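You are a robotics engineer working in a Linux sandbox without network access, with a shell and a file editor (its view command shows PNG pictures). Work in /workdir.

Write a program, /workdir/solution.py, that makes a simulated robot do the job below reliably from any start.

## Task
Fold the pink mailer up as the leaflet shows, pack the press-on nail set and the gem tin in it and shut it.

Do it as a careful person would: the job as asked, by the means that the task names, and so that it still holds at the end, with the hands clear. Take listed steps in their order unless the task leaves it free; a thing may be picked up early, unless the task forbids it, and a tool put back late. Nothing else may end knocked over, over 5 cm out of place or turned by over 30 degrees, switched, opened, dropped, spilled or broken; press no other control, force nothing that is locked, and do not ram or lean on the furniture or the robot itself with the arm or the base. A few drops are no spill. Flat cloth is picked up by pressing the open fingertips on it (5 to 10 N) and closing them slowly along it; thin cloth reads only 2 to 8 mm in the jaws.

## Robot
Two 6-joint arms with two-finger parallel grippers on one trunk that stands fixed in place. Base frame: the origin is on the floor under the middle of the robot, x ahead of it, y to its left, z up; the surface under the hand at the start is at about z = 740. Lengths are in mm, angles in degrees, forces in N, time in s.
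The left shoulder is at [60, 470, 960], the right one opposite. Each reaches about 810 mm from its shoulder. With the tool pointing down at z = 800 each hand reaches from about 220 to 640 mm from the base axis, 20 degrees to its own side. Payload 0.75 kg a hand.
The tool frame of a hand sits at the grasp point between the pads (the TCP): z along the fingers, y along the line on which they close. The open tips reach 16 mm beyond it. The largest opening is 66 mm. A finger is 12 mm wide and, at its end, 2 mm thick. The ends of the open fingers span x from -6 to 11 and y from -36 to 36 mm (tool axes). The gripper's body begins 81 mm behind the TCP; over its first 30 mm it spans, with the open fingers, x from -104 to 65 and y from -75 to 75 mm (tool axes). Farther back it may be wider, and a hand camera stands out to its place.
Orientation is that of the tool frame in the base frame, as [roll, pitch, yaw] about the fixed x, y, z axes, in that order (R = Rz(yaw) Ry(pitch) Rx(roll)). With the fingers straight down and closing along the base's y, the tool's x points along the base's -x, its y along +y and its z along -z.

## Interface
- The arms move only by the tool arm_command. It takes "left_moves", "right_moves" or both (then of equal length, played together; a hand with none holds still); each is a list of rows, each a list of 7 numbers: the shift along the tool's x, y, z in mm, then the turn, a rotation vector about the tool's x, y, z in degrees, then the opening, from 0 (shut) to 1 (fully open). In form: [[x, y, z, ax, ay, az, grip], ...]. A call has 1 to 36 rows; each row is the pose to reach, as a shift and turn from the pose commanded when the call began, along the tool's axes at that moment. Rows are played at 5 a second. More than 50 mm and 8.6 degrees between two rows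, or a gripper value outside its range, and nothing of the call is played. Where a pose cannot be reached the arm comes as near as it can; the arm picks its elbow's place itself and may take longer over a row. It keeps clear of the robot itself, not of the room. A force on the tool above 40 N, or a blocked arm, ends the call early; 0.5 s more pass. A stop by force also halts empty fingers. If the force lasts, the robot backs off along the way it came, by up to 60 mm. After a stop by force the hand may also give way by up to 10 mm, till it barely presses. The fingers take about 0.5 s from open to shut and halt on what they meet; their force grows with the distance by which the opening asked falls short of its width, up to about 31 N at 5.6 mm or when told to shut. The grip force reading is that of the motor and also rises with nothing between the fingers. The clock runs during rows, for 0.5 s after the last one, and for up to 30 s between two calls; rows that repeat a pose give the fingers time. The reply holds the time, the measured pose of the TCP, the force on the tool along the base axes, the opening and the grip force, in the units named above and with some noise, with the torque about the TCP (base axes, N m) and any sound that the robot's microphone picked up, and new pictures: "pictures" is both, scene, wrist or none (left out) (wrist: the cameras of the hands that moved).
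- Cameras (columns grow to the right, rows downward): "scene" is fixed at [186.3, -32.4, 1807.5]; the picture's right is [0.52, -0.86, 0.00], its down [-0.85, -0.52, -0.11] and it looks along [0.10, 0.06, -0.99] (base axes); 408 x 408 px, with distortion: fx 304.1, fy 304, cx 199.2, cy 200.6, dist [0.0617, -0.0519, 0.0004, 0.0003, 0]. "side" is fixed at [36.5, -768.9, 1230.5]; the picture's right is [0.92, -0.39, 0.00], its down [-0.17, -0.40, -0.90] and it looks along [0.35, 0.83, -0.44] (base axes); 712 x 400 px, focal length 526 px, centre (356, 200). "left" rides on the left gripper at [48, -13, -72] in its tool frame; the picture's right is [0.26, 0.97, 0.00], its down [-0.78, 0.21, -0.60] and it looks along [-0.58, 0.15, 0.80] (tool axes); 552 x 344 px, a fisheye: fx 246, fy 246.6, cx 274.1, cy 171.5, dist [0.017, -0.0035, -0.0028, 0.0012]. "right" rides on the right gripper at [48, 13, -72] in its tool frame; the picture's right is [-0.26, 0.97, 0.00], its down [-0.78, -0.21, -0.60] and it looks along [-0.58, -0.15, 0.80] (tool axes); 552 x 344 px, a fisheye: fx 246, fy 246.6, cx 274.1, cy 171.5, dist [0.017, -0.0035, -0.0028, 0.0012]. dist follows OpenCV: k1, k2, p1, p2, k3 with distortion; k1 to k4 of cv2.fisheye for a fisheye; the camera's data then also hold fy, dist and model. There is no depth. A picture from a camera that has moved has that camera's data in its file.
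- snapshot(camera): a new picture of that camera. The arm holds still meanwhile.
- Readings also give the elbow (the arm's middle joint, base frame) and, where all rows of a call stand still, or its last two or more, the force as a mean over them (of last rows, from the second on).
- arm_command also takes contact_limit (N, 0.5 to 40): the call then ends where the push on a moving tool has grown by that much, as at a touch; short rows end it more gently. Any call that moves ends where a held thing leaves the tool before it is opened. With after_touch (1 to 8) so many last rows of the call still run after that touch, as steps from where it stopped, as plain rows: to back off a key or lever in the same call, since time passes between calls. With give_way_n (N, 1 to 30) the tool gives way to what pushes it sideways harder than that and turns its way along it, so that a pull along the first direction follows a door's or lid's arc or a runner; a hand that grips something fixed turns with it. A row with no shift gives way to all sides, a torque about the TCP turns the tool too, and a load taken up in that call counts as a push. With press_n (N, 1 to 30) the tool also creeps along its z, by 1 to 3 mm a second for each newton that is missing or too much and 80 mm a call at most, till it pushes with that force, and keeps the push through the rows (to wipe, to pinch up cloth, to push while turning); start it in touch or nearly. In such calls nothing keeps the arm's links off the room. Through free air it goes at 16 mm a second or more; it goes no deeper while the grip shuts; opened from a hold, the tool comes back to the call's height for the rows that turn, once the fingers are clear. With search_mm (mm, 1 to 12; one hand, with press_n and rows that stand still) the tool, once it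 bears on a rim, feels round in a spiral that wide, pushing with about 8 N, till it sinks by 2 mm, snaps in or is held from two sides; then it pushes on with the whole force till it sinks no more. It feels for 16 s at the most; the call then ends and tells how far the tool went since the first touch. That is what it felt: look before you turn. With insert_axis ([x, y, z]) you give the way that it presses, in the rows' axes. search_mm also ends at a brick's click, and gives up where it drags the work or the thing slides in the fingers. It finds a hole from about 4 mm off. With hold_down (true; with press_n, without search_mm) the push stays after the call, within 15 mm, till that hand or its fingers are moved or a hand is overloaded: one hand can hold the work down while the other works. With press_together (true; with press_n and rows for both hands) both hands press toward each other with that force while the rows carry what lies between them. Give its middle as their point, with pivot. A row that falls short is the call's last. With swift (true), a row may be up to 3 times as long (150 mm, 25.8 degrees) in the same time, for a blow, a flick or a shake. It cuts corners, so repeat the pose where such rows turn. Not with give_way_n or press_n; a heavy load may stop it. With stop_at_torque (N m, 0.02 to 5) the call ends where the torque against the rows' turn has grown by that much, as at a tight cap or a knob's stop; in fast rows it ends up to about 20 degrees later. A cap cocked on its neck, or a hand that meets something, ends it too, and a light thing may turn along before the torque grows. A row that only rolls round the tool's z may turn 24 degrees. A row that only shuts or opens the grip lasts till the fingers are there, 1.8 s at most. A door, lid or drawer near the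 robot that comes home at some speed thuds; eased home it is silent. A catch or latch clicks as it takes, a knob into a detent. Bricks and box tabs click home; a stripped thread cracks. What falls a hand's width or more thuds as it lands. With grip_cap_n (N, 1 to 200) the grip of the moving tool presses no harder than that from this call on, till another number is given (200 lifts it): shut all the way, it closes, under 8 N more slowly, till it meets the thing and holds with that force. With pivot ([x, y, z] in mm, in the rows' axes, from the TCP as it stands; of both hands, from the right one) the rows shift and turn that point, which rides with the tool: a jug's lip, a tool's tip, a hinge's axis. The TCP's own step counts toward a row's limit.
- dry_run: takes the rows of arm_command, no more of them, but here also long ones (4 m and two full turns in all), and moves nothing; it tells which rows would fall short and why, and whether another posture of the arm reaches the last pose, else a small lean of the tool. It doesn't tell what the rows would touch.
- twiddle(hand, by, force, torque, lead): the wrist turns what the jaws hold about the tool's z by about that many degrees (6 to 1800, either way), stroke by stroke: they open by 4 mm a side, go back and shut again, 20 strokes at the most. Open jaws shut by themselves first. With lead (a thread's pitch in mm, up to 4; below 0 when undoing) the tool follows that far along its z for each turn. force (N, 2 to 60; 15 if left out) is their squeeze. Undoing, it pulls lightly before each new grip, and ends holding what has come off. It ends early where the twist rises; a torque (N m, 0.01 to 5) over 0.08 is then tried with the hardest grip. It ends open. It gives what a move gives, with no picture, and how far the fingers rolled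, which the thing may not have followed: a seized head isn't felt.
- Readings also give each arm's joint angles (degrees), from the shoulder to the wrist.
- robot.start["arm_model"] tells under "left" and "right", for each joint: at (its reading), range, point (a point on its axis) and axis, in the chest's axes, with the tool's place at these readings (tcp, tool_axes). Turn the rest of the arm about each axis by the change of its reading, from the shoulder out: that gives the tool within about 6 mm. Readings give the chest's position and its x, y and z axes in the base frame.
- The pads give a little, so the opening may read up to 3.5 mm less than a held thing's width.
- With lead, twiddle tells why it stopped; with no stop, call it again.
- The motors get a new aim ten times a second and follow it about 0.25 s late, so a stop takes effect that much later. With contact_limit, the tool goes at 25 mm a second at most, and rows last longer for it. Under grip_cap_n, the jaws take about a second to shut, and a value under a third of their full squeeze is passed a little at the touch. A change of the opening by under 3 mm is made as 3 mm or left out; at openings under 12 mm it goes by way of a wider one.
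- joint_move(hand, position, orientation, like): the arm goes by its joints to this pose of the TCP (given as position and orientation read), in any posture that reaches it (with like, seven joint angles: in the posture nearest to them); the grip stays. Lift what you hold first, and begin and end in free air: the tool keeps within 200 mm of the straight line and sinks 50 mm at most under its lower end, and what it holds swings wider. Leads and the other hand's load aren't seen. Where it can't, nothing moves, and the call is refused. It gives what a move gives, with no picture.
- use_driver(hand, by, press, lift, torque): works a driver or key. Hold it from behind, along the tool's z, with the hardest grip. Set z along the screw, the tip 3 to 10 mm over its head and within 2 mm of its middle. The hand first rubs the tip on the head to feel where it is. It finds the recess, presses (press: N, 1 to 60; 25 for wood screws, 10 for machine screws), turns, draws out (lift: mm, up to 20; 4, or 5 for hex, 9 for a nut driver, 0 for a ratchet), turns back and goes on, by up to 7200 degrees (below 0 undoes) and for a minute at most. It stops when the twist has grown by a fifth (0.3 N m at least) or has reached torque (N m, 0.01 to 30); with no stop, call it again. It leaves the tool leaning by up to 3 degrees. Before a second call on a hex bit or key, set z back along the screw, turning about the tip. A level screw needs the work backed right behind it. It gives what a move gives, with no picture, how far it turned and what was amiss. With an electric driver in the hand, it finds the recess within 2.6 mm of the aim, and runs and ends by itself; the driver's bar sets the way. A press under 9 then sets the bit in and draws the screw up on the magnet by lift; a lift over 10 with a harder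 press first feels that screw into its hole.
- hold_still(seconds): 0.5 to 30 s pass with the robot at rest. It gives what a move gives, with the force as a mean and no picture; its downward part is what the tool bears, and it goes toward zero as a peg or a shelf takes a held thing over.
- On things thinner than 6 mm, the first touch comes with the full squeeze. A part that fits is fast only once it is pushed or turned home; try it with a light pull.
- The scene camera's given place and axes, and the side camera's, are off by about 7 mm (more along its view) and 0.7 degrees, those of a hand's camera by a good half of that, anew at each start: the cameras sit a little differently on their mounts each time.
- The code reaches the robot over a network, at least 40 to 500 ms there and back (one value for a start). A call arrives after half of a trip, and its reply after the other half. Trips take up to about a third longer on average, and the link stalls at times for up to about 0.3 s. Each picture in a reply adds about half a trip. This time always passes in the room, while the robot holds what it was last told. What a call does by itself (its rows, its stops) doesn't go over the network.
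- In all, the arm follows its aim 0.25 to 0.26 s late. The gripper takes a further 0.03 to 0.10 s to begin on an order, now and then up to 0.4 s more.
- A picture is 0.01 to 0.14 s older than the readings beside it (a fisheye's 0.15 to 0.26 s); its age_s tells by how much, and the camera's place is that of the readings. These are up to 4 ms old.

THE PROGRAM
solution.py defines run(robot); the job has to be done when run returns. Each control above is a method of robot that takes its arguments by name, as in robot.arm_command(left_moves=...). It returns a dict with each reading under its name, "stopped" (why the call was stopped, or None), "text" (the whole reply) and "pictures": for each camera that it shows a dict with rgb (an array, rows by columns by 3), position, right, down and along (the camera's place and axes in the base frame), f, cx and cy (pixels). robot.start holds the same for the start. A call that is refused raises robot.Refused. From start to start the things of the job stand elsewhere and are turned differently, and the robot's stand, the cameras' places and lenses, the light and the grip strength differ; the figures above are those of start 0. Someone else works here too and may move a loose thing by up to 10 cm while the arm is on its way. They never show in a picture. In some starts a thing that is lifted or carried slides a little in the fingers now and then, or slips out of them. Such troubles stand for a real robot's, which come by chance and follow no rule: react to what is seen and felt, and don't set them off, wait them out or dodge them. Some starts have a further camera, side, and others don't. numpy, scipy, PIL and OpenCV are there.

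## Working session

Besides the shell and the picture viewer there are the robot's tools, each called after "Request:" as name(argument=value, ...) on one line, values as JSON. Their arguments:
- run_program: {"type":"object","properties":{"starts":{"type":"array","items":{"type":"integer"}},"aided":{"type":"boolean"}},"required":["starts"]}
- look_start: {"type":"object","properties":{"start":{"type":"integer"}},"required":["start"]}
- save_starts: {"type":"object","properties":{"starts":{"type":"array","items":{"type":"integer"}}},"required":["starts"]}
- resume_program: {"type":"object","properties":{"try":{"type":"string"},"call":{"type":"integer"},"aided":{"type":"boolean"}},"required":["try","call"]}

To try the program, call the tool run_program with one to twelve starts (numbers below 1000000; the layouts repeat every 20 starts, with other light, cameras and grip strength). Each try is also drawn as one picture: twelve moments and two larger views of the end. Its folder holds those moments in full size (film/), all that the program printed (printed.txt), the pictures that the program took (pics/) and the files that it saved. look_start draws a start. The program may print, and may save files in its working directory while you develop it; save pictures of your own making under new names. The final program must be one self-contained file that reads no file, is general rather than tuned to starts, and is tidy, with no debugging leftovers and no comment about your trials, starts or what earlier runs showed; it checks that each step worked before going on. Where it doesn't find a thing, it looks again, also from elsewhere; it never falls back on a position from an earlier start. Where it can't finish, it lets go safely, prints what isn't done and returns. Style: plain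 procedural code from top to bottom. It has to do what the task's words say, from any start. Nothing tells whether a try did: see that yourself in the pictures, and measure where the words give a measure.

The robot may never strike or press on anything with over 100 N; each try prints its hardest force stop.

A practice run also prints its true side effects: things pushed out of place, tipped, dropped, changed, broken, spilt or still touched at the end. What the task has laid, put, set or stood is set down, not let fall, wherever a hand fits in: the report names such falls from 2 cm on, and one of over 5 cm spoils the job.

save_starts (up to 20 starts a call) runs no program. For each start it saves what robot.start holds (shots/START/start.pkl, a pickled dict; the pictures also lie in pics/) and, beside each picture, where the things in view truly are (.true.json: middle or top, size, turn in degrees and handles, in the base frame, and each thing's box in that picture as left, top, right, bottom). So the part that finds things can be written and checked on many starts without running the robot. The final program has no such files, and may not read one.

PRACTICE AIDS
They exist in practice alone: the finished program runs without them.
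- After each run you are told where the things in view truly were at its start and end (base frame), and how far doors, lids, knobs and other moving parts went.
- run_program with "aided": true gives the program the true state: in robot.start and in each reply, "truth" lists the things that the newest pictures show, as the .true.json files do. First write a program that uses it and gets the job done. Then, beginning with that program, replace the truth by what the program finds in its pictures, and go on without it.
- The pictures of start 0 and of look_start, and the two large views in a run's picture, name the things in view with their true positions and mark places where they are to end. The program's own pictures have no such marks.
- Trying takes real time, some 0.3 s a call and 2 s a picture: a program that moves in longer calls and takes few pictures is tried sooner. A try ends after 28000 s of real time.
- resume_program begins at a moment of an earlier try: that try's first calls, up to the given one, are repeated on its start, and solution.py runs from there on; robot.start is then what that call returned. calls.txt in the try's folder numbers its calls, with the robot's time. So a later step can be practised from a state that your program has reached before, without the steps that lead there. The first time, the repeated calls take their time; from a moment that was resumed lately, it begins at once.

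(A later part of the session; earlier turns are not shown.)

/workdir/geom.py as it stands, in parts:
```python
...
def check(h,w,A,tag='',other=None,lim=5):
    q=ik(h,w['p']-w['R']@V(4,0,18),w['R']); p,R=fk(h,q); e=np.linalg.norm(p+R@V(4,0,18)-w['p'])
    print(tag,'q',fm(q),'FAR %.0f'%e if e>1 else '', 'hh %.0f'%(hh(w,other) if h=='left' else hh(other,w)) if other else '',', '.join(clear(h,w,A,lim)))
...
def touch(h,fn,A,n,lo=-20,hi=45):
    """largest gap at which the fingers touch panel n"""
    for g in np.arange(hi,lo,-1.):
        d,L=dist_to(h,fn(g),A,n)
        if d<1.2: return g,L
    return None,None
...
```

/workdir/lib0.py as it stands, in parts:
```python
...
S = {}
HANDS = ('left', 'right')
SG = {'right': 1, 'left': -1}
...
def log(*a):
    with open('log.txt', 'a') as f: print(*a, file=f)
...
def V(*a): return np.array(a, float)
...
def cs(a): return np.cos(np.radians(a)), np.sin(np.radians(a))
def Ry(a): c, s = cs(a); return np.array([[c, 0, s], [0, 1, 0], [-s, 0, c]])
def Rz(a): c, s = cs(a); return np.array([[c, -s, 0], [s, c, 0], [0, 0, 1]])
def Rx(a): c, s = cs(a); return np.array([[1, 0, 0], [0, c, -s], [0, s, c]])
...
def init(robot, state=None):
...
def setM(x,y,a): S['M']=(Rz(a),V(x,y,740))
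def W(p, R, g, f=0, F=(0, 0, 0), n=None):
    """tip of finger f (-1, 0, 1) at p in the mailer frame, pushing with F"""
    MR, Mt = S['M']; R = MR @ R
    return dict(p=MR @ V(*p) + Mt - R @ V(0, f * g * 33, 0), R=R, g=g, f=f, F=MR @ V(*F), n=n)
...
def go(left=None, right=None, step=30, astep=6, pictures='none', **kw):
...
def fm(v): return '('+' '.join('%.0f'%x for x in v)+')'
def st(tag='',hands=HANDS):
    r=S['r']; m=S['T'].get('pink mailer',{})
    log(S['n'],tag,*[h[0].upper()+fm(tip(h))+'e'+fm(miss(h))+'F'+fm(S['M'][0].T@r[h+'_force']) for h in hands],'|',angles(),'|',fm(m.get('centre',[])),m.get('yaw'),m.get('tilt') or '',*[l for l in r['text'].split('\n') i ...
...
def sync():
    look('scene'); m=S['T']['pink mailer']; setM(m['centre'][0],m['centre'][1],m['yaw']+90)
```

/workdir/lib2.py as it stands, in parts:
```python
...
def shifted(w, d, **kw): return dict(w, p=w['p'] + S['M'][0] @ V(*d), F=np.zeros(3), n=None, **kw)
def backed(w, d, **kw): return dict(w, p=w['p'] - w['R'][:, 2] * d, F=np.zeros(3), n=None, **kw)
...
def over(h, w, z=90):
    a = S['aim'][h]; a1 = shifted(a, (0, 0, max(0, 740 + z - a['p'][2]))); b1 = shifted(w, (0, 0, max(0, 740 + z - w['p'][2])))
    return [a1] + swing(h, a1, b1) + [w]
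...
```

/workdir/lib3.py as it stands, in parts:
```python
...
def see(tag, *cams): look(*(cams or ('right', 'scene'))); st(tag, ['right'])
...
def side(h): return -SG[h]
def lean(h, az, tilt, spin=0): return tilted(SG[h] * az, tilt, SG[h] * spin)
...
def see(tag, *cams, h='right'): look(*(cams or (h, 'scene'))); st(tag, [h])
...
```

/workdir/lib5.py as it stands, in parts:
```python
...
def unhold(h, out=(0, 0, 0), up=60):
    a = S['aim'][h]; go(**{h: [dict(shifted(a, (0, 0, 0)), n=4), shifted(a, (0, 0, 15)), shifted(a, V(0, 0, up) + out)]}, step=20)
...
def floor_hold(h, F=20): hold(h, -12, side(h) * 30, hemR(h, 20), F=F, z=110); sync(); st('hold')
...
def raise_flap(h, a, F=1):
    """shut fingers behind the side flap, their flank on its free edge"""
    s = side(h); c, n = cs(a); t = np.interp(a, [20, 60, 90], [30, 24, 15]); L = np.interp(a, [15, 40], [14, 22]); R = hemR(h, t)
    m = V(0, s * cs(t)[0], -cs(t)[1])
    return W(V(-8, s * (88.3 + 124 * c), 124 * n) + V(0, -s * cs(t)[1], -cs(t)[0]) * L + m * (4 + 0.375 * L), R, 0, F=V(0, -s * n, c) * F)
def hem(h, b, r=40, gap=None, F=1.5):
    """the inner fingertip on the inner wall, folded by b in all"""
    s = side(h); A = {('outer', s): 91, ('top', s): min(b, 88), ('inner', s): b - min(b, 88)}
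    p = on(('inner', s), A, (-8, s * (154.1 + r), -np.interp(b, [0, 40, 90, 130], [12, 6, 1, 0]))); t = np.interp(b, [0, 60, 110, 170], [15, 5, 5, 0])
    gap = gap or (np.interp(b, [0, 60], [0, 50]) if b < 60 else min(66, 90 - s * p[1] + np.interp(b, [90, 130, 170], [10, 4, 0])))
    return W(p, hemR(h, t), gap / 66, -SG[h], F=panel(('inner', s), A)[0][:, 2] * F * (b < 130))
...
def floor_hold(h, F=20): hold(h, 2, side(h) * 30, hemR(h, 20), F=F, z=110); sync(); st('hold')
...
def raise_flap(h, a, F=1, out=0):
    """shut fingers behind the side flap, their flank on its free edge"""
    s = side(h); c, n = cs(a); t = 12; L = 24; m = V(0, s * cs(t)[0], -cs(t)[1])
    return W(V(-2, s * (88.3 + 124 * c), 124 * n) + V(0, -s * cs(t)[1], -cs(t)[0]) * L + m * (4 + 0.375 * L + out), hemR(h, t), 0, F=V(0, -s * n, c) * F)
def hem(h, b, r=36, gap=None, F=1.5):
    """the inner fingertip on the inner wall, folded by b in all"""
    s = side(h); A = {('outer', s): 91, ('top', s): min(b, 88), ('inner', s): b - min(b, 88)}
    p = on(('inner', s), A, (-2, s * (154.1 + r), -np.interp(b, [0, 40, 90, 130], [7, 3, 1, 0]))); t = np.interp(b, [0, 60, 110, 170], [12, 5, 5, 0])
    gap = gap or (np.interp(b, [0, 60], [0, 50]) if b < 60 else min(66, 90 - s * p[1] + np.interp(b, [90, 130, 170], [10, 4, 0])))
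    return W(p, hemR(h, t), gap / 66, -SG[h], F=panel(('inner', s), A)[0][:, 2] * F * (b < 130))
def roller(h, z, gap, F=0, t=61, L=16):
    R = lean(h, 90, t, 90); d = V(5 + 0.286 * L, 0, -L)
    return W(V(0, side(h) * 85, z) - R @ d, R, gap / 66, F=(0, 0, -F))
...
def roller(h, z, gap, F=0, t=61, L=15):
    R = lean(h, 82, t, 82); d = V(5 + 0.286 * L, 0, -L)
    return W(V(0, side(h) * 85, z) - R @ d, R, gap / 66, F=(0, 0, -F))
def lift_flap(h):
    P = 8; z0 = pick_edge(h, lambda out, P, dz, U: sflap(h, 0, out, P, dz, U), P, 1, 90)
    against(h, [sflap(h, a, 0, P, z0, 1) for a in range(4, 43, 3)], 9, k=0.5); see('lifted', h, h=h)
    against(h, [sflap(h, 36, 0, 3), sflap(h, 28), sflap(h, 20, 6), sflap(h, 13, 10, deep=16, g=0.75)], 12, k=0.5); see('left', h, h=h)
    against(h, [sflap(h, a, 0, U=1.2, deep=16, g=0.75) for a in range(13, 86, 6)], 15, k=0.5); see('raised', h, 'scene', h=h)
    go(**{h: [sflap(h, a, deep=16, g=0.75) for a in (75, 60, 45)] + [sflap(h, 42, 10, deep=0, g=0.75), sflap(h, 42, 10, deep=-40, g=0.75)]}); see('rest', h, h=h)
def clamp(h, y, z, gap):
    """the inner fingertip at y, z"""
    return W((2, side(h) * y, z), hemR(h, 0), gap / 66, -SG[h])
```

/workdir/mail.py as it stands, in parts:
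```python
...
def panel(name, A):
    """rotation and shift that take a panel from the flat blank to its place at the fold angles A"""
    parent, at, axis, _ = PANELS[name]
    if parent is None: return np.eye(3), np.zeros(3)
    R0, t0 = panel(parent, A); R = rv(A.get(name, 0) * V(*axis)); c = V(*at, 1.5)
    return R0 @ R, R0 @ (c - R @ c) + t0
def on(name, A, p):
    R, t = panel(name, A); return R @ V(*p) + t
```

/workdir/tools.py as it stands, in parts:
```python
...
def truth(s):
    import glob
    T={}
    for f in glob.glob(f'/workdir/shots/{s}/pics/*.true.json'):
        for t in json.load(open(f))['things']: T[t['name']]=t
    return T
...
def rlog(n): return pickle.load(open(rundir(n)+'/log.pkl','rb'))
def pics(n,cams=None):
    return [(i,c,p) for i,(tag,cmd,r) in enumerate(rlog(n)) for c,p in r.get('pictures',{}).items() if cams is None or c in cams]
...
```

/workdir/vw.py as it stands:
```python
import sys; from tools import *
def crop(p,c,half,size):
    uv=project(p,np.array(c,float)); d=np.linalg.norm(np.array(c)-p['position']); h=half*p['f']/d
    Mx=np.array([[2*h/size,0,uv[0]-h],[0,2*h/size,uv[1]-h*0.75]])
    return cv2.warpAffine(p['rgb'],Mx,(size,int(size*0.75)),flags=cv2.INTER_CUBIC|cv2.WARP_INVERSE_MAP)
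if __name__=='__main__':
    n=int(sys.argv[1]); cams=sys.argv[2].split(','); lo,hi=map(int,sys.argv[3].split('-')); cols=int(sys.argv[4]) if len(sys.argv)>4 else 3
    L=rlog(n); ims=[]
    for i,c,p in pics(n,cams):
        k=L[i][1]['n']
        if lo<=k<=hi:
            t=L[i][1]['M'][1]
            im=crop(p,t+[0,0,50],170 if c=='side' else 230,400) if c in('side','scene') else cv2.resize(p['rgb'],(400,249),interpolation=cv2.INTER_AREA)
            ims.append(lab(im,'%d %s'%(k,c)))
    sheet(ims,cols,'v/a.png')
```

```bash
cd /workdir && cat runs/041*/log.txt | grep -v WARN | cut -c1-190
```

```text
248 low L(2 50 13)e(-0 -2 3)F(-6 6 4) | fw=91 bw=86 l=2 low=89 lwt=98 liw=52 lfe=89 lbe=90 rfe=89 rbe=99 | (389 0 742) -94.0 
249 g30 31.0 0.3 L(2 59 10)e(0 -1 -0)F(6 -6 -2) | fw=91 bw=86 l=2 low=89 lwt=98 liw=62 lfe=89 lbe=90 rfe=89 rbe=100 | (389 -1 742) -94.0 
250  L(2 59 10)e(0 -1 -0)F(6 -6 -2) | fw=91 bw=86 l=2 low=89 lwt=98 liw=62 lfe=89 lbe=89 rfe=89 rbe=100 | (389 -1 742) -94.0 
left tool 251
252 g22 21.2 4.8 L(2 67 10)e(-0 -2 -0)F(5 -7 -5) | fw=91 bw=87 l=2 low=89 lwt=82 liw=86 lfe=89 lbe=89 rfe=89 rbe=100 | (389 0 741) -94.0 
253  L(2 67 10)e(-0 -2 -0)F(5 -7 -5) | fw=91 bw=87 l=2 low=89 lwt=82 liw=86 lfe=89 lbe=89 rfe=89 rbe=100 | (389 0 741) -94.0 
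254 g16 17.1 4.9 L(2 71 10)e(-0 -3 -0)F(8 -11 -0) | fw=91 bw=87 l=2 low=89 lwt=75 liw=97 lfe=89 lbe=89 rfe=89 rbe=100 | (389 0 741) -93.0 
255  L(2 71 10)e(-0 -3 -0)F(8 -11 -0) | fw=91 bw=87 l=2 low=89 lwt=75 liw=97 lfe=89 lbe=89 rfe=89 rbe=101 | (389 0 741) -93.0 
left tool 256
257 g11 11.0 1.3 L(1 78 9)e(-1 -1 -1)F(6 -9 -5) | fw=91 bw=87 l=2 low=90 lwt=70 liw=108 lfe=90 lbe=90 rfe=89 rbe=96 | (389 2 741) -94.0 
258  L(1 78 9)e(-1 -1 -1)F(6 -9 -5) | fw=91 bw=87 l=2 low=90 lwt=70 liw=108 lfe=90 lbe=90 rfe=89 rbe=96 | (389 2 741) -94.0 
259 g7 8.7 13.5 L(2 81 9)e(0 -1 -1)F(7 -11 -1) | fw=91 bw=87 l=2 low=90 lwt=71 liw=109 lfe=90 lbe=90 rfe=89 rbe=94 | (389 3 742) -94.0 
260  L(2 81 9)e(0 -1 -1)F(7 -11 -1) | fw=91 bw=87 l=2 low=90 lwt=71 liw=109 lfe=90 lbe=90 rfe=89 rbe=94 | (389 3 742) -94.0 
261 open L(2 81 10)e(0 3 -0)F(-3 2 -2) R(7 -67 60)e(5 0 3)F(-0 -0 10) | fw=91 bw=88 l=2 low=90 lwt=77 liw=103 lfe=90 lbe=90 rfe=89 rbe=94 | (390 3 742) -94.0 
262  L(2 81 10)e(0 3 -0)F(-3 2 -2) | fw=91 bw=88 l=2 low=90 lwt=77 liw=103 lfe=90 lbe=90 rfe=89 rbe=94 | (390 3 742) -94.0 
263 open L(1 71 10)e(-1 1 -0)F(-0 1 -2) R(7 -67 60)e(5 0 3)F(-0 0 10) | fw=91 bw=88 l=2 low=90 lwt=77 liw=102 lfe=90 lbe=90 rfe=89 rbe=94 | (390 3 742) -94.0 
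266  L(1 71 10)e(-1 1 -0)F(-0 1 -2) | fw=91 bw=88 l=2 low=90 lwt=77 liw=102 lfe=90 lbe=90 rfe=89 rbe=94 | (390 3 742) -94.0 
```

```bash
cd /workdir && python - <<'E'
from tools import *
L=rlog(41)
for tag,s,r in L:
    if s['n'] in (251,256,257,259,261): print(s['n'],r['text'][:1500] if s['n']==256 else [l for l in r['text'].split('\n') if not l.startswith(('left','right','chest','time'))][:6], list(r.keys()) if s['n']==256 else '')
E
python vw.py 41 side,scene,left 248-266 4
```

```text
251 ['stops so far: 1, the hardest at 48 N', 'stopped in row 3 (left hand): the held thing left the tool; the commanded pose is now the measured one'] 
256 time: 511.4
left_position: [391.6, 86.3, 762.3]
left_orientation: [-178.9, -11.1, -6.2]
left_force: [-2.2, 4.3, -0.7]
left_ft_torque: [-0.15, 0.02, -0.08]
left_opening: 11.0
left_finger_force: 0.6
left_joint angles: [52.6, 42.2, 0.0, 85.6, -12.3, 46.0, -125.4]
left_elbow: [209.1, 274.9, 1142.2]
right_position: [386.4, -67.7, 815.3]
right_orientation: [-172.7, 63.4, -92.3]
right_force: [-0.1, -0.2, -0.3]
right_ft_torque: [-0.11, -0.14, 0.0]
right_opening: 61.2
right_finger_force: 0.2
right_joint angles: [37.6, 36.3, 0.0, 114.7, 121.5, 44.6, -156.2]
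right_elbow: [238.9, -332.2, 1167.1]
left joints allow a turn about the tool's z of: [50.0, -300.0]
chest position: [-0.1, -0.3, 960.2]
chest axes: [[1.0, 0.0, 0.0], [0.0, 1.0, 0.0], [0.0, 0.0, 1.0]]
stops so far: 1, the hardest at 48 N
stopped in row 3 (left hand): the held thing left the tool; the commanded pose is now the measured one ['stopped', 'text', 'time', 'left_position', 'left_orientation', 'left_force', 'left_ft_torque', 'left_opening', 'left_finger_force', 'left_joint angles', 'left_elbow', 'right_position', 'right_orientation', 'right_force', 'right_ft_torque', 'right_opening', 'right_finger_force', 'right_joint angles', 'right_elbow', "left joints allow a turn about the tool's z of", 'chest position', 'chest axes', 'stops so far', 'stopped in row 3 (left hand)', 'truth', 'pictures']
257 ['stops so far: 1, the hardest at 48 N'] 
259 ['stops so far: 1, the hardest at 48 N'] 
261 ['stops so far: 1, the hardest at 48 N'] 
```

View /workdir/v/a.png

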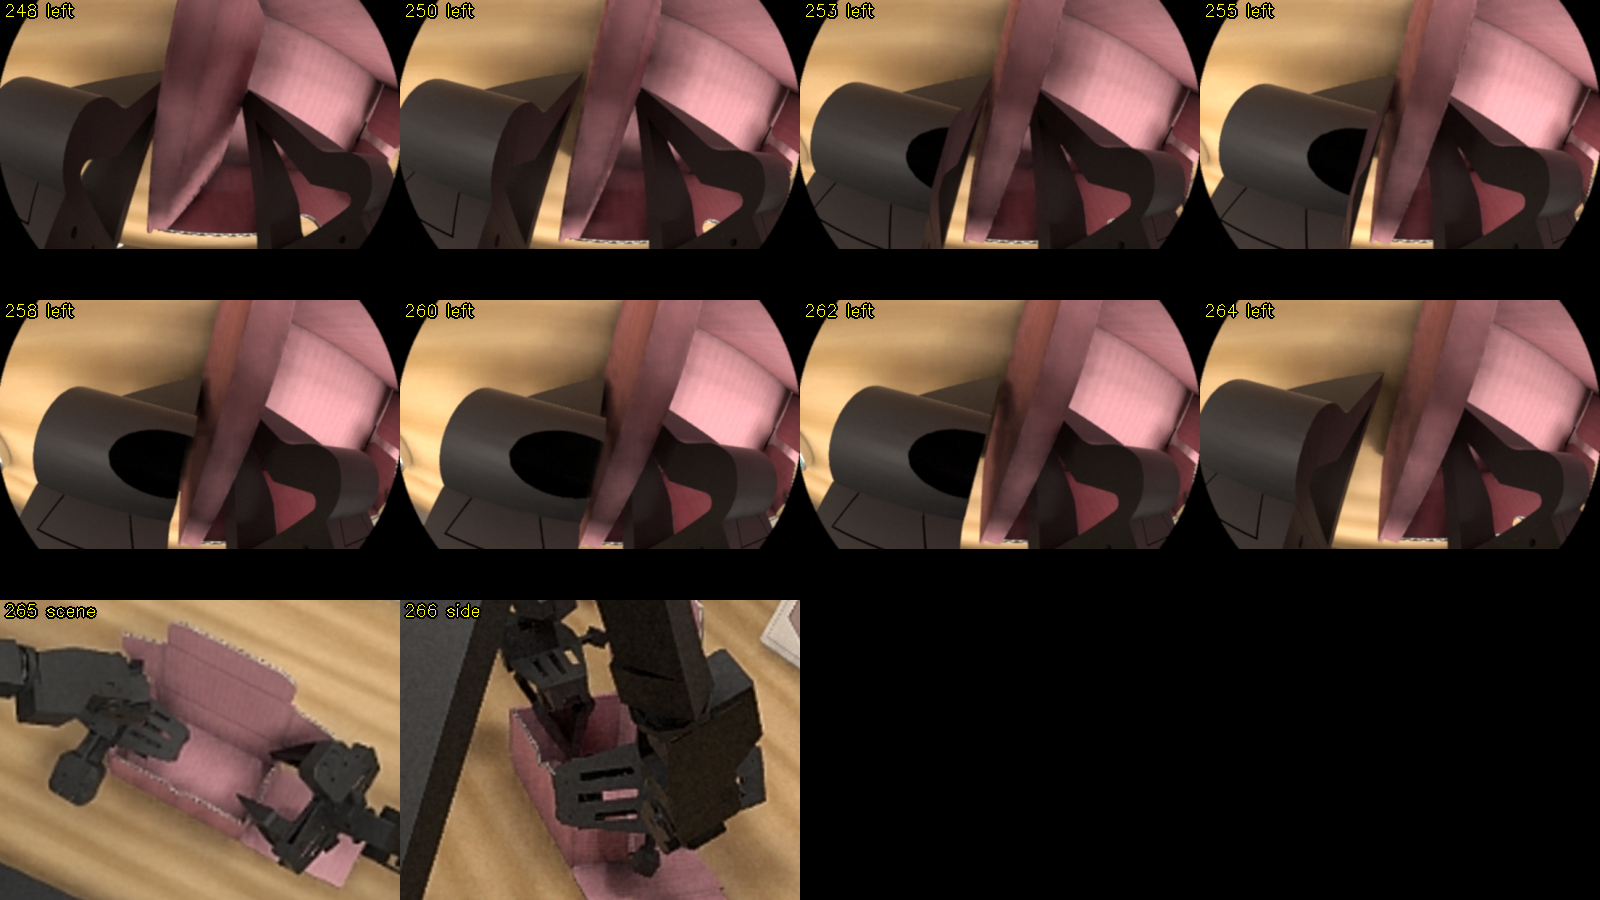

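```bash
cd /workdir && cat >> lib5.py <<'E'
def sounds():
    for tag, s, r in S['log']:
        for l in r['text'].split('\n') if 'text' in r and tag != 'snapshot' else []:
            if 'click' in l or 'thud' in l or 'sound' in l: log('SOUND', s['n'], l)
def rest_on(h, z, gap, F):
    go(**{h: over(h, roller(h, z + 16, gap), 120)}, step=40, astep=8); go(**{h: [roller(h, z, gap), dict(roller(h, z - 1, gap, F), n=4)]}, step=10); see('on', h, 'scene', h=h); sync()
def do_hem(h):
    go(**{h: over(h, raise_flap(h, 45, 0, 10), 130)}); go(**{h: [raise_flap(h, a) for a in range(45, 92, 9)]}); see('a90', h, h=h)
    go(**{h: [hem(h, b) for b in (10, 20, 30, 40, 50, 60, 75, 90, 100, 110, 120)] + [clamp(h, 48, 35, 45), clamp(h, 52, 9, 39)]}, step=10); see('low', h, h=h)
    go(**{h: [dict(clamp(h, 90 - g, 10, g), n=2) for g in (32, 25, 18, 12, 7, 7)]}); see('pinch %.1f %.1f' % (S['r'][h + '_opening'], S['r'][h + '_finger_force']), h, h=h)
    go(**{h: [dict(clamp(h, 72, 10, 28), n=4), clamp(h, 72, 90, 28)]}); see('out', h, 'scene', h=h)
E
cat > e36.py <<'E'
def main(robot):
    init(robot,(41,266)); h='left'; o='right'
    go(left=[clamp(h,72,90,28)]); unhold(o,(0,-40,0),70); sync(); st('free')
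    floor_hold(h); lift_flap(o); unhold(h,(0,0,0),130); sync(); st('free')
    rest_on(h,62,40,10); do_hem(o)
    rest_on(o,62,40,12); unhold(o,(0,-60,0),70); unhold(h,(0,60,0),70); sync(); see('done','side')
    sounds()
E
./mk e36.py
```

```text
(no output)
```

Request:
resume_program(try="041_start18", call=266, aided=true)

```text
start 18: the program ran to its end; ended at 609 s after 45 calls; force stops 0; side effects: none; picture: runs/042_start18/film.png
truly, at the start (base frame, mm): pink mailer middle [347.0, 48.0, 741.0], turned -82.0 degrees; press-on nail set middle [299.0, -318.0, 748.0], turned -120.0 degrees; pink mailer inside top [351.0, 49.0, 743.0], turned -82.0 degrees; gem tin middle [313.0, 308.0, 748.0], turned -62.0 degrees; pink mailer right inner wall middle [373.0, -133.0, 741.0], turned to -0.0 degrees (shut 90.0, open 0.0); pink mailer right wall top middle [369.0, -101.0, 741.0], turned to -0.0 degrees (shut 90.0, open 0.0); pink mailer right outer wall middle [364.0, -69.0, 741.0], turned to -0.0 degrees (shut 90.0, open 0.0); pink mailer right front ear middle [284.0, -70.0, 741.0], turned to -0.0 degrees (shut 90.0, open 0.0); pink mailer right back ear middle [441.0, -47.0, 741.0], turned to 0.0 degrees (shut 90.0, open 0.0); pink mailer left wall top middle [325.0, 197.0, 741.0], turned to -0.0 degrees (shut 90.0, open 0.0); pink mailer left inner wall middle [321.0, 229.0, 741.0], turned to -0.0 degrees (shut 90.0, open 0.0); pink mailer left outer wall middle [330.0, 165.0, 741.0], turned to -0.0 degrees (shut 90.0, open 0.0); pink mailer left back ear middle [410.0, 166.0, 741.0], turned to 0.0 degrees (shut 90.0, open 0.0); pink mailer right lid wing middle [520.0, -26.0, 741.0], turned to 0.0 degrees (shut 90.0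, open 0.0); pink mailer left front ear middle [253.0, 143.0, 741.0], turned to -0.0 degrees (shut 90.0, open 0.0); pink mailer left lid wing middle [492.0, 169.0, 741.0], turned to 0.0 degrees (shut 90.0, open 0.0)
truly, at the end (base frame, mm): pink mailer middle [391.0, 4.0, 741.0], turned -95.0 degrees; press-on nail set middle [299.0, -318.0, 748.0], turned -120.0 degrees; pink mailer inside top [394.0, 4.0, 743.0], turned -95.0 degrees; gem tin middle [313.0, 308.0, 748.0], turned -62.0 degrees; pink mailer left lid wing middle [450.0, 98.0, 851.0], turned to 1.1 degrees (shut 90.0, open 0.0); pink mailer right lid wing middle [435.0, -98.0, 851.0], turned to -1.4 degrees (shut 90.0, open 0.0); pink mailer left wall top middle [397.0, 89.0, 800.0], turned to 94.3 degrees (shut 90.0, open 0.0); pink mailer right wall top middle [384.0, -81.0, 800.0], turned to 94.2 degrees (shut 90.0, open 0.0); pink mailer left outer wall middle [398.0, 92.0, 771.0], turned to 89.5 degrees (shut 90.0, open 0.0); pink mailer right outer wall middle [383.0, -84.0, 771.0], turned to 89.5 degrees (shut 90.0, open 0.0); pink mailer left inner wall middle [397.0, 85.0, 771.0], turned to 85.0 degrees (shut 90.0, open 0.0); pink mailer right inner wall middle [384.0, -77.0, 771.0], turned to 85.1 degrees (shut 90.0, open 0.0); pink mailer left front ear middle [369.0, 91.0, 769.0], turned to 89.4 degrees (shut 90.0, open 0.0); pink mailer right front ear middle [355.0, -79.0, 769.0], turned to 89.4 degrees (shut 90.0, open 0.0); pink mailer right back ear middle [413.0, -83.0, 770.0], turned to 89.4 degrees (shut 90.0, open 0.0); pink mailer left back ear middle [426.0, 86.0, 770.0], turned to 89.4 degrees (shut 90.0, open 0.0)
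truly, parts that move: pink mailer right inner wall turns from 90 (shut) to 0 (open) degrees: -0 at the start, -0 to 107 on the way, 85.1 at the end; pink mailer right wall top turns from 90 (shut) to 0 (open) degrees: -0 at the start, -0 to 98.5 on the way, 94.2 at the end; pink mailer right outer wall turns from 90 (shut) to 0 (open) degrees: -0 at the start, -0 to 90.4 on the way, 89.5 at the end; pink mailer right front ear turns from 90 (shut) to 0 (open) degrees: -0 at the start, -0 to 90 on the way, 89.4 at the end; pink mailer right back ear turns from 90 (shut) to 0 (open) degrees: 0 at the start, 0 to 100.6 on the way, 89.4 at the end; pink mailer left wall top turns from 90 (shut) to 0 (open) degrees: -0 at the start, -0 to 97.9 on the way, 94.3 at the end; pink mailer left inner wall turns from 90 (shut) to 0 (open) degrees: -0 at the start, -0 to 108.7 on the way, 85 at the end; pink mailer left outer wall turns from 90 (shut) to 0 (open) degrees: -0 at the start, -0 to 90.4 on the way, 89.5 at the end
```

```bash
cd /workdir && cat runs/042*/log.txt | grep -v WARN | cut -c1-210
```

```text
269 free L(4 72 90)e(1 0 -0)F(-1 -1 -5) R(1 -110 126)e(-0 -2 -1)F(5 5 -6) | fw=91 bw=88 low=90 lwt=78 liw=101 lfe=90 lbe=90 rfe=89 rbe=89 | (390 3 741) -94.0 
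272 hold L(-0 29 4)e(-0 1 0)F(1 0 18) R(-0 -111 127)e(-1 -3 -0)F(4 3 -5) | fw=91 bw=88 low=90 lwt=78 liw=101 lfe=90 lbe=90 rfe=89 rbe=89 | (390 3 741) -94.0 
down [ -26.5 -221.2    1. ]
edge [ -25.4 -211.2    1. ]
up [ -26.  -211.     5.5]
278 lifted R(-27 -177 79)e(-3 5 -1)F(0 -1 -6) | fw=91 bw=88 low=90 lwt=78 liw=101 lfe=90 lbe=90 row=30 rwt=16 riw=12 rfe=89 rbe=89 | (390 3 741) -94.0 
280 left R(-23 -217 17)e(1 -1 2)F(1 2 4) | fw=91 bw=88 low=90 lwt=78 liw=101 lfe=90 lbe=90 row=9 rwt=4 rfe=89 rbe=89 | (390 3 741) -94.0 
283 raised R(-12 -98 108)e(-0 -2 0)F(-4 -10 -0) | fw=91 bw=88 low=90 lwt=78 liw=101 lfe=90 lbe=90 row=79 rwt=10 riw=6 rfe=89 rbe=89 | (390 3 741) -94.0 
285 rest R(-25 -197 131)e(-2 -3 0)F(-1 1 -5) | fw=91 bw=88 low=90 lwt=78 liw=101 lfe=90 lbe=90 row=79 rwt=5 rfe=89 rbe=89 | (390 3 741) -94.0 
287 free L(-0 30 131)e(-0 2 -3)F(0 0 -5) R(-24 -198 132)e(-1 -3 1)F(-1 1 -4) | fw=91 bw=88 low=90 lwt=78 liw=101 lfe=90 lbe=90 row=79 rwt=5 rfe=89 rbe=89 | (390 4 741) -94.0 
291 on L(2 66 64)e(-0 -2 2)F(-6 2 12) | fw=91 bw=89 low=90 lwt=94 liw=85 lfe=90 lbe=90 row=79 rwt=5 rfe=89 rbe=89 | (390 4 742) -94.0  heard: click
295 a90 R(-2 -98 98)e(0 -2 0)F(-5 -9 2) | fw=91 bw=89 low=90 lwt=94 liw=85 lfe=90 lbe=90 row=83 rwt=9 riw=5 rfe=89 rbe=89 | (390 4 742) -94.0 
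297 low R(3 -51 12)e(1 0 2)F(-0 -1 6) | fw=91 bw=89 low=90 lwt=94 liw=85 lfe=90 lbe=90 row=89 rwt=98 riw=52 rfe=89 rbe=90 | (390 4 742) -94.0 
299 pinch 8.7 8.9 R(3 -82 8)e(1 1 -2)F(7 12 -6) | fw=91 bw=89 low=90 lwt=94 liw=85 lfe=90 lbe=90 row=90 rwt=73 riw=107 rfe=90 rbe=90 | (390 4 742) -95.0 
302 out R(3 -75 86)e(0 -3 -4)F(-0 1 -5) | fw=91 bw=89 low=90 lwt=94 liw=85 lfe=90 lbe=90 row=90 rwt=78 riw=101 rfe=90 rbe=90 | (390 4 741) -95.0 
306 on R(2 -67 63)e(-0 0 1)F(-6 -4 14) | fw=91 bw=89 low=90 lwt=94 liw=85 lfe=90 lbe=90 row=90 rwt=94 riw=85 rfe=90 rbe=90 | (390 4 741) -95.0  heard: click
311 done R(1 -128 132)e(-2 -1 -0)F(5 5 -5) | fw=91 bw=89 low=90 lwt=94 liw=85 lfe=90 lbe=90 row=90 rwt=94 riw=85 rfe=89 rbe=89 | (391 4 741) -95.0 
SOUND 289 heard: click
SOUND 304 heard: click
```

```bash
cd /workdir && ls v/ && python - <<'E'
from tools import *
L=rlog(42)
p=[p for i,c,p in pics(42,['side'])][-1]
q=[p for i,c,p in pics(42,['scene'])][-1]
a=cv2.resize(p['rgb'][20:330,200:690],None,fx=2,fy=2,interpolation=cv2.INTER_CUBIC)
b=cv2.resize(q['rgb'][60:260,60:300],None,fx=3,fy=3,interpolation=cv2.INTER_CUBIC)
o=np.zeros((620,980+720,3),np.uint8); o[:620,:980]=a; o[:600,980:]=b
Image.fromarray(o).save('v/a.png')
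E
```

```text
a.png
all_scene.png
all_side.png
b.png
s0_left.png
s0_right.png
s0_scene.png
s0_side.png
```

View /workdir/v/a.png

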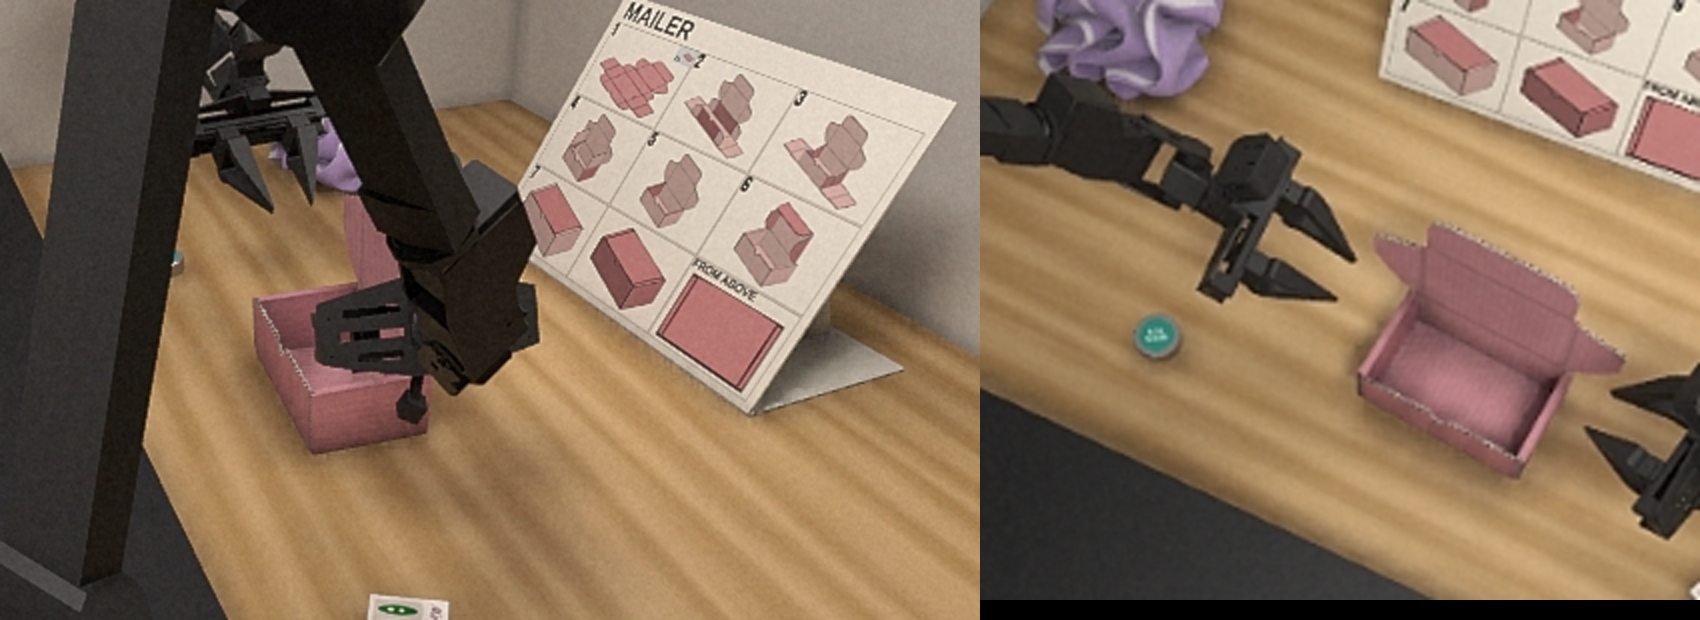

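```bash
cd /workdir && cat > lib6.py <<'E'
BOX = {'front': 90, 'back': 90, **{(n, s): 90 for n in ('fear', 'bear', 'outer', 'top', 'inner') for s in (1, -1)}}
def lid_pinch(h, gap): return W((51.5, side(h) * 56, 128), lean(h, 90, 62, -90), gap / 66)
def wedge(h, lid, tuck, off=0, gap=None, r=32, F=0):
    """the front fingertip on the tuck, the rear one behind the lid"""
    A = dict(BOX, lid=lid, tuck=tuck); t = np.interp(lid + tuck, [0, 60, 100, 180], [-12, 0, 8, 25])
    R = Ry(-t) @ lean(h, 90, np.interp(lid, [0, 50], [28, 15]), -90); p = on('tuck', A, (210 + r, side(h) * 15, -off - np.interp(tuck, [0, 30, 60, 90, 120], [7, 5, 3, 1.5, 0])))
    Rl, tl = panel('lid', A); n = -Rl[:, 2]; c = Ry(-t)[:, 0]
    gap = min(66, max(0, (tl - p) @ n / (c @ n) + 2)) if gap is None else gap
    return W(p, R, gap / 66, SG[h] if (R[:, 1] @ c) * SG[h] < 0 else -SG[h], F=panel('tuck', A)[0][:, 2] * F)
def wingp(h, w, off=0, r=32, u=32, F=0, back=2):
    """the front fingertip on the wing, the rear one behind the lid"""
    s = side(h); A = {**BOX, ('wing', s): w}
    R = lean(h, np.interp(w, [0, 60], [102, 90]), 58, -90); p = on(('wing', s), A, (110.7 + u, s * (77 + r), -off - np.interp(w, [0, 30, 60, 90, 120], [7, 5, 3, 1.5, 0])))
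    gap = max(0, 53 + back - p[0])
    return W(p, R, gap / 66, 1 if R[0, 1] < 0 else -1, F=panel(('wing', s), A)[0][:, 2] * F)
def hem_hold(h, z=0, F=0):
    R = lean(h, 90, 55, 90); L = 12; d = V(5 + 0.286 * L, 0, -L)
    return W(V(-28, side(h) * 87, 62 + z) - R @ d, R, 0, F=(0, 0, -F))
def setdown(h, y, z, gap, roll=10, x=5):
    """the item's middle at x, y; z: its lowest edge above the floor"""
    B = Rx(side(h) * roll); return W(V(x, side(h) * y, 3 + z + 27 * cs(roll)[1]) + B @ V(0, 0, 5), B @ Ry(-12) @ lean(h, 90, 0, 180), gap / 66)
E
cat > p3.py <<'E'
from geom import *
for f in '23456': exec(open('lib%s.py'%f).read())
setM(391,4,-5)
for h in HANDS:
  for z in (0,30,70): check(h,setdown(h,35,z,60),BOX,'set',None,8)
wr=lid_pinch('right',3); check('right',wr,BOX,'pinch')
for t in (0,30,60,90,120,135):
    A=dict(BOX,tuck=t); w=wedge('left',0,t); check('left',w,A,'t%d g%.0f'%(t,w['g']*66),wr); print('   ',touch('left',lambda g:wedge('left',0,t,g),A,'tuck'))
for t in (0,30,60,90,120,140,160):
    A={**BOX,'tuck':65,('wing',1):t}; w=wingp('left',t); check('left',w,A,'w%d g%.0f'%(t,w['g']*66),wr); print('   ',touch('left',lambda g:wingp('left',t,g),A,('wing',1)))
wl=hem_hold('left'); check('left',wl,{**BOX,'tuck':65,('wing',1):90},'hold',None,10)
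for l,t in ((0,65),(10,75),(20,90),(35,105),(50,112),(60,112),(70,108)):
    A={**BOX,'lid':l,'tuck':t,('wing',1):90,('wing',-1):90}; w=wedge('right',l,t); check('right',w,A,'l%d g%.0f'%(l,w['g']*66),wl,8)
E
python p3.py; python -c "
from tools import *
T=truth(18); print(T['press-on nail set'],T['gem tin'])"
```

```text
set q (58 53 63 -17 66 -120)   eye/lid 6, tip+1/floor 3, fin+1/front 6, fin-1/fearL 6, fin-1/topL 4, fin-1/innerL 2
set q (58 50 62 -17 69 -122)   eye/lid 6
set q (58 47 60 -16 74 -123)   eye/tuck 6
set q (59 56 56 -16 72 -111)   eye/lid 6, fin+1/fearR 6, fin+1/topR 4, fin+1/innerR 2, tip-1/floor 3, fin-1/front 6
set q (59 54 56 -16 75 -112)   eye/lid 6
set q (59 50 54 -15 80 -114)   eye/tuck 6
pinch q (31 33 103 94 45 52)   tip+1/lid 0, fin+1/lid 0, fin+1/wingR 0, tip-1/lid 0, fin-1/lid 0, fin-1/wingR 0
t0 g0 q (39 49 40 30 85 126)  hh 89 tip+1/tuck 0, fin+1/tuck 0
    (np.float64(5.0), array([262. ,  46.6,  -2.2]))
t30 g14 q (41 41 55 27 74 122)  hh 87 tip+1/tuck 0, fin+1/tuck 1
    (np.float64(0.0), array([242.5,  19.4,  -1.9]))
t60 g29 q (42 36 66 25 63 119)  hh 81 tip+1/tuck 0, fin+1/tuck 3
    (np.float64(2.0), array([244.3,  19.4,  -2.5]))
t90 g36 q (44 33 74 23 53 117)  hh 74 tip+1/tuck 0, tip-1/lid 5, tip-1/tuck 5
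    (np.float64(2.0), array([245.7,  19.4,  -2.2]))
t120 g33 q (45 31 81 20 43 115)  hh 68 tip+1/tuck 0, tip-1/lid 1, tip-1/tuck 1, fin-1/lid 0, fin-1/tuck 1
    (np.float64(3.0), array([242.7,  19.4,  -2.3]))
t135 g28 q (46 31 83 19 38 115)  hh 66 tip+1/tuck 0, fin+1/tuck 5, tip-1/lid 0, tip-1/tuck 1, fin-1/lid 0, fin-1/tuck 0
    (np.float64(9.0), array([209.1,  11.2,   1.9]))
w0 g0 q (22 45 83 66 67 70)  hh 164 tip+1/wingL 1, fin+1/wingL 0
    (np.float64(2.0), array([172.6, 127.9,  -2.2]))
w30 g14 q (23 41 92 72 61 61)  hh 162 tip+1/wingL 1, fin+1/wingL 2
    (np.float64(0.0), array([147.3, 108.7,  -2. ]))
w60 g29 q (25 38 99 79 54 53)  hh 152 tip+1/wingL 0, fin+1/wingL 4
    (np.float64(2.0), array([146.9, 111.1,  -2.2]))
w90 g35 q (27 38 98 80 53 54)  hh 136 tip+1/wingL 0, tip-1/lid 2, tip-1/wingL 3
    (np.float64(2.0), array([146.9, 109. ,  -2.4]))
w120 g32 q (29 39 95 80 52 56)  hh 119 tip+1/wingL 0, fin+1/wingL 5, tip-1/lid 2, tip-1/wingL 3, fin-1/lid 2, fin-1/wingL 3
    (np.float64(3.0), array([146.9, 110.3,  -2.2]))
w140 g25 q (30 40 93 80 51 57)  hh 110 tip+1/wingL 0, fin+1/wingL 4, tip-1/lid 2, fin-1/lid 2, fin-1/wingL 2
    (np.float64(2.0), array([146.9, 111. ,  -1.8]))
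w160 g16 q (31 41 91 79 51 59)  hh 105 tip+1/wingL 0, fin+1/wingL 2, tip-1/lid 2, fin-1/lid 2, fin-1/wingL 2
    (np.float64(2.0), array([146.9, 111.5,  -2.6]))
hold q (34 34 111 89 46 -135)   tip+1/fearL 3, tip+1/outerL 3, tip+1/topL 0, tip+1/innerL 0, fin+1/fearL 5, fin+1/outerL 2, fin+1/topL 0, fin+1/innerL 4, tip-1/fearL 3, tip-1/outerL 3, tip-1/topL 0, tip-1/innerL 0, fin-1/fearL 5, fin-1/outerL 2, fin-1/topL 0, fin-1/innerL 4
l0 g31 q (45 32 72 21 55 130)  hh 113 tip-1/tuck 0, fin-1/tuck 4
l10 g34 q (48 30 78 15 50 135)  hh 111 tip+1/lid 7, tip+1/tuck 6, tip-1/tuck 0, fin-1/tuck 7
l20 g36 q (52 28 83 6 44 142)  hh 97 tip+1/lid 2, tip+1/tuck 4, fin+1/lid 5, fin+1/tuck 5, tip-1/tuck 0
l35 g37 q (57 29 87 -8 40 154)  hh 83 tip+1/lid 1, fin+1/lid 4, tip-1/tuck 0, fin-1/tuck 7
l50 g38 q (60 31 88 -19 39 165)  hh 77 tip+1/lid 1, fin+1/lid 6, tip-1/tuck 0, fin-1/tuck 6
l60 g42 q (62 32 90 -25 36 171)  hh 80 tip+1/lid 1, fin+1/lid 7, tip-1/tuck 0, fin-1/tuck 5
l70 g48 q (62 34 91 -29 34 175)  hh 81 tip+1/lid 0, fin+1/lid 8, tip-1/front 1, tip-1/tuck 0, fin-1/front 7, fin-1/tuck 5
{'name': 'press-on nail set', 'centre': [299.0, -318.0, 748.0], 'size': [88.0, 54.0, 17.0], 'yaw': -120.0, 'tilt': 0, 'foot_top_z': [740.0, 757.0], 'box': [16, -21, 48, 28]} {'name': 'gem tin', 'centre': [313.0, 308.0, 748.0], 'size': [48.0, 48.0, 17.0], 'yaw': -62.0, 'tilt': 0, 'foot_top_z': [740.0, 757.0], 'box': [336, 18, 375, 55]}
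```

```bash
cd /workdir && python - <<'E'
s=open('lib6.py').read()
s=s.replace("np.interp(lid, [0, 50], [28, 15]), -90)","np.interp(lid, [0, 50], [28, 15]), 90)").replace("R = lean(h, 90, 55, 90); L = 12; d = V(5 + 0.286 * L, 0, -L)","R = lean(h, 90, 58, -90); L = 11; d = V(-5 - 0.49 * L, 0, -L)")
s=s.replace("SG[h] if (R[:, 1] @ c) * SG[h] < 0 else -SG[h]","1 if R[0, 1] < 0 else -1").replace("[7, 5, 3, 1.5, 0])))\n    Rl","[11, 5, 4, 2, 1])))\n    Rl").replace("B @ Ry(-12)","B @ Ry(-13)")
open('lib6.py','w').write(s)
E
python p3.py | grep -v float64 | cut -c1-150 | tail -23
```

```text
set q (59 50 55 -16 79 -113)   eye/tuck 7
pinch q (31 33 103 94 45 52)   tip+1/lid 0, fin+1/lid 0, fin+1/wingR 0, tip-1/lid 0, fin-1/lid 0, fin-1/wingR 0
t0 g0 q (39 53 32 29 88 -52)  hh 89 tip-1/tuck 5, fin-1/tuck 1
t30 g14 q (41 42 52 27 75 -57)  hh 87 tip-1/tuck 0, fin-1/tuck 2
t60 g28 q (43 37 63 24 64 -60)  hh 82 tip-1/tuck 0
t90 g36 q (45 33 72 22 54 -62)  hh 74 tip-1/tuck 0
t120 g33 q (46 32 79 19 44 -63)  hh 68 tip+1/lid 0, tip+1/tuck 1, fin+1/lid 1, fin+1/tuck 2, tip-1/tuck 0
t135 g29 q (47 31 82 18 39 -63)  hh 66 tip+1/lid 0, tip+1/tuck 0, fin+1/lid 0, fin+1/tuck 0, tip-1/tuck 0
w0 g0 q (22 45 83 66 67 70)  hh 164 tip+1/wingL 1, fin+1/wingL 0
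w30 g14 q (23 41 92 72 61 61)  hh 162 tip+1/wingL 1, fin+1/wingL 2
w60 g29 q (25 38 99 79 54 53)  hh 152 tip+1/wingL 0, fin+1/wingL 4
w90 g35 q (27 38 98 80 53 54)  hh 136 tip+1/wingL 0, tip-1/lid 2, tip-1/wingL 3
w120 g32 q (29 39 95 80 52 56)  hh 119 tip+1/wingL 0, fin+1/wingL 5, tip-1/lid 2, tip-1/wingL 3, fin-1/lid 2, fin-1/wingL 3
w140 g25 q (30 40 93 80 51 57)  hh 110 tip+1/wingL 0, fin+1/wingL 4, tip-1/lid 2, fin-1/lid 2, fin-1/wingL 2
w160 g16 q (31 41 91 79 51 59)  hh 105 tip+1/wingL 0, fin+1/wingL 2, tip-1/lid 2, fin-1/lid 2, fin-1/wingL 2
hold q (32 36 112 93 49 39)   tip+1/fearL 4, tip+1/outerL 2, tip+1/topL 0, tip+1/innerL 1, fin+1/fearL 5, fin+1/outerL 2, fin+1/topL 0, fin+1/innerL 5
l0 g30 q (45 33 70 20 56 -49)  hh 127 tip+1/tuck 0, fin+1/tuck 6
l10 g33 q (49 30 76 14 51 -44)  hh 123 tip+1/tuck 0, tip-1/lid 8, tip-1/tuck 7
l20 g36 q (53 29 81 6 45 -38)  hh 112 tip+1/tuck 0, tip-1/lid 2, tip-1/tuck 4, fin-1/lid 6, fin-1/tuck 6
l35 g37 q (57 30 85 -8 41 -26)  hh 95 tip+1/tuck 0, tip-1/lid 1, fin-1/lid 5, fin-1/tuck 8
l50 g39 q (61 32 86 -19 40 -14)  hh 84 tip+1/tuck 0, fin+1/tuck 7, tip-1/lid 1, fin-1/lid 6
l60 g42 q (62 33 88 -24 38 -9)  hh 78 tip+1/tuck 1, fin+1/tuck 6, tip-1/lid 1, fin-1/lid 7
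l70 g49 q (63 35 89 -28 35 -5)  hh 70 tip+1/front 1, tip+1/tuck 1, fin+1/tuck 6, tip-1/lid 0
```

```bash
cd /workdir && sed -i 's/np.interp(lid, \[0, 50\], \[28, 15\])/np.interp(lid + tuck, [0, 60, 150], [36, 28, 15])/' lib6.py && sed -i 's/lib5.py \$1/lib5.py lib6.py $1/' mk && cat >> lib6.py <<'E'
def item(n): t = S['T'][n]; return '%s %s yaw %s tilt %s' % (n[:4], fm(S['M'][0].T @ (V(*t['centre']) - S['M'][1])), t['yaw'], t['tilt'])
def pack(h, name, width, y):
    t = S['T'][name]; yaw = (t['yaw'] - 90) % 180 + 90 if name != 'gem tin' else 180
    g = dict(p=V(*t['centre'][:2], 745), R=Rz(yaw) @ Ry(-13) @ lean(h, 90, 0, 180), g=1, f=0, F=np.zeros(3), n=None)
    go(**{h: over(h, shifted(g, (0, 0, 40)), 130)}, step=45, astep=8); see('above', h, h=h)
    go(**{h: [g]}, step=10); go(**{h: [dict(g, g=0, n=1), dict(g, g=0, n=5)]}, grip_cap_n=10); see('grip %.1f %.1f' % (S['r'][h + '_opening'], S['r'][h + '_finger_force']), h, h=h)
    g['g'] = 0; w = setdown(h, y, 85, 0)
    go(**{h: [shifted(g, (0, 0, 30))] + over(h, dict(w, p=w['p'] + V(0, side(h) * 130, 0)), 95) + [w]}, step=30, astep=8); see('over %.1f' % S['r'][h + '_opening'], h, 'scene', h=h); log(item(name))
    go(**{h: [setdown(h, y, 0, 0)]}, step=10); see('down', h, 'scene', h=h); log(item(name))
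    go(**{h: [dict(setdown(h, y, 0, width + 6), n=4), setdown(h, y, 80, width + 6), shifted(setdown(h, y, 110, width + 6), (0, side(h) * 170, 0))]}, step=20, grip_cap_n=200); see('out', 'scene', h=h); log(item(name))
def fold_wing(h, top=158):
    w = wingp(h, 0, 8); go(**{h: over(h, backed(w, 60), 120)}, step=45, astep=8); go(**{h: [w]}, step=15)
    for part in ((0, 10, 20, 30, 40, 50, 60), (75, 90, 105, 120), (130, 140, 150, top, top)):
        go(**{h: [wingp(h, a, F=2 * (a < 110)) for a in part]}, step=10); see('w%d %.1f' % (part[-1], S['r'][h + '_opening']), h, 'scene', h=h)
    go(**{h: [wingp(h, a) for a in (140, 120, 100, 85)] + [backed(wingp(h, 85, 14), 0), backed(wingp(h, 85, 14), 70)]}, step=20); see('rest', h, 'scene', h=h)
E
cat > e37.py <<'E'
def main(robot):
    init(robot,(42,311)); h='left'; o='right'
    pack(o,'press-on nail set',54,34); pack(h,'gem tin',48,36); sync()
    w=lid_pinch(o,40); go(right=over(o,backed(w,85),120),step=45,astep=8); go(right=[w,dict(lid_pinch(o,0),n=5)],step=15); see('pinch %.1f'%S['r']['right_opening'],o,'scene'); sync()
    w=wedge(h,0,0,8); go(left=over(h,backed(w,50),200),step=45,astep=8); go(left=[w],step=15)
    for part in ((0,10,20,30,40,50,60),(75,90,105,120,130)):
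        go(left=[wedge(h,0,a,F=3*(a<110)) for a in part],step=10); see('t%d'%part[-1],h,'scene','side',h=h)
    go(left=[wedge(h,0,a) for a in (115,100,85,70)]+[backed(wedge(h,0,65,10),50)],step=20); see('rest',h,'scene',h=h)
    go(left=[shifted(S['aim'][h],(0,130,0))]); fold_wing(h)
    go(right=[dict(lid_pinch(o,40),n=3),backed(lid_pinch(o,40),85)],step=20)
    go(left=over(h,hem_hold(h,15),110),step=45,astep=8); go(left=[hem_hold(h),dict(hem_hold(h,-1,10),n=4)],step=10); sync(); st('held')
    fold_wing(o)
E
./mk e37.py
```

```text
(no output)
```

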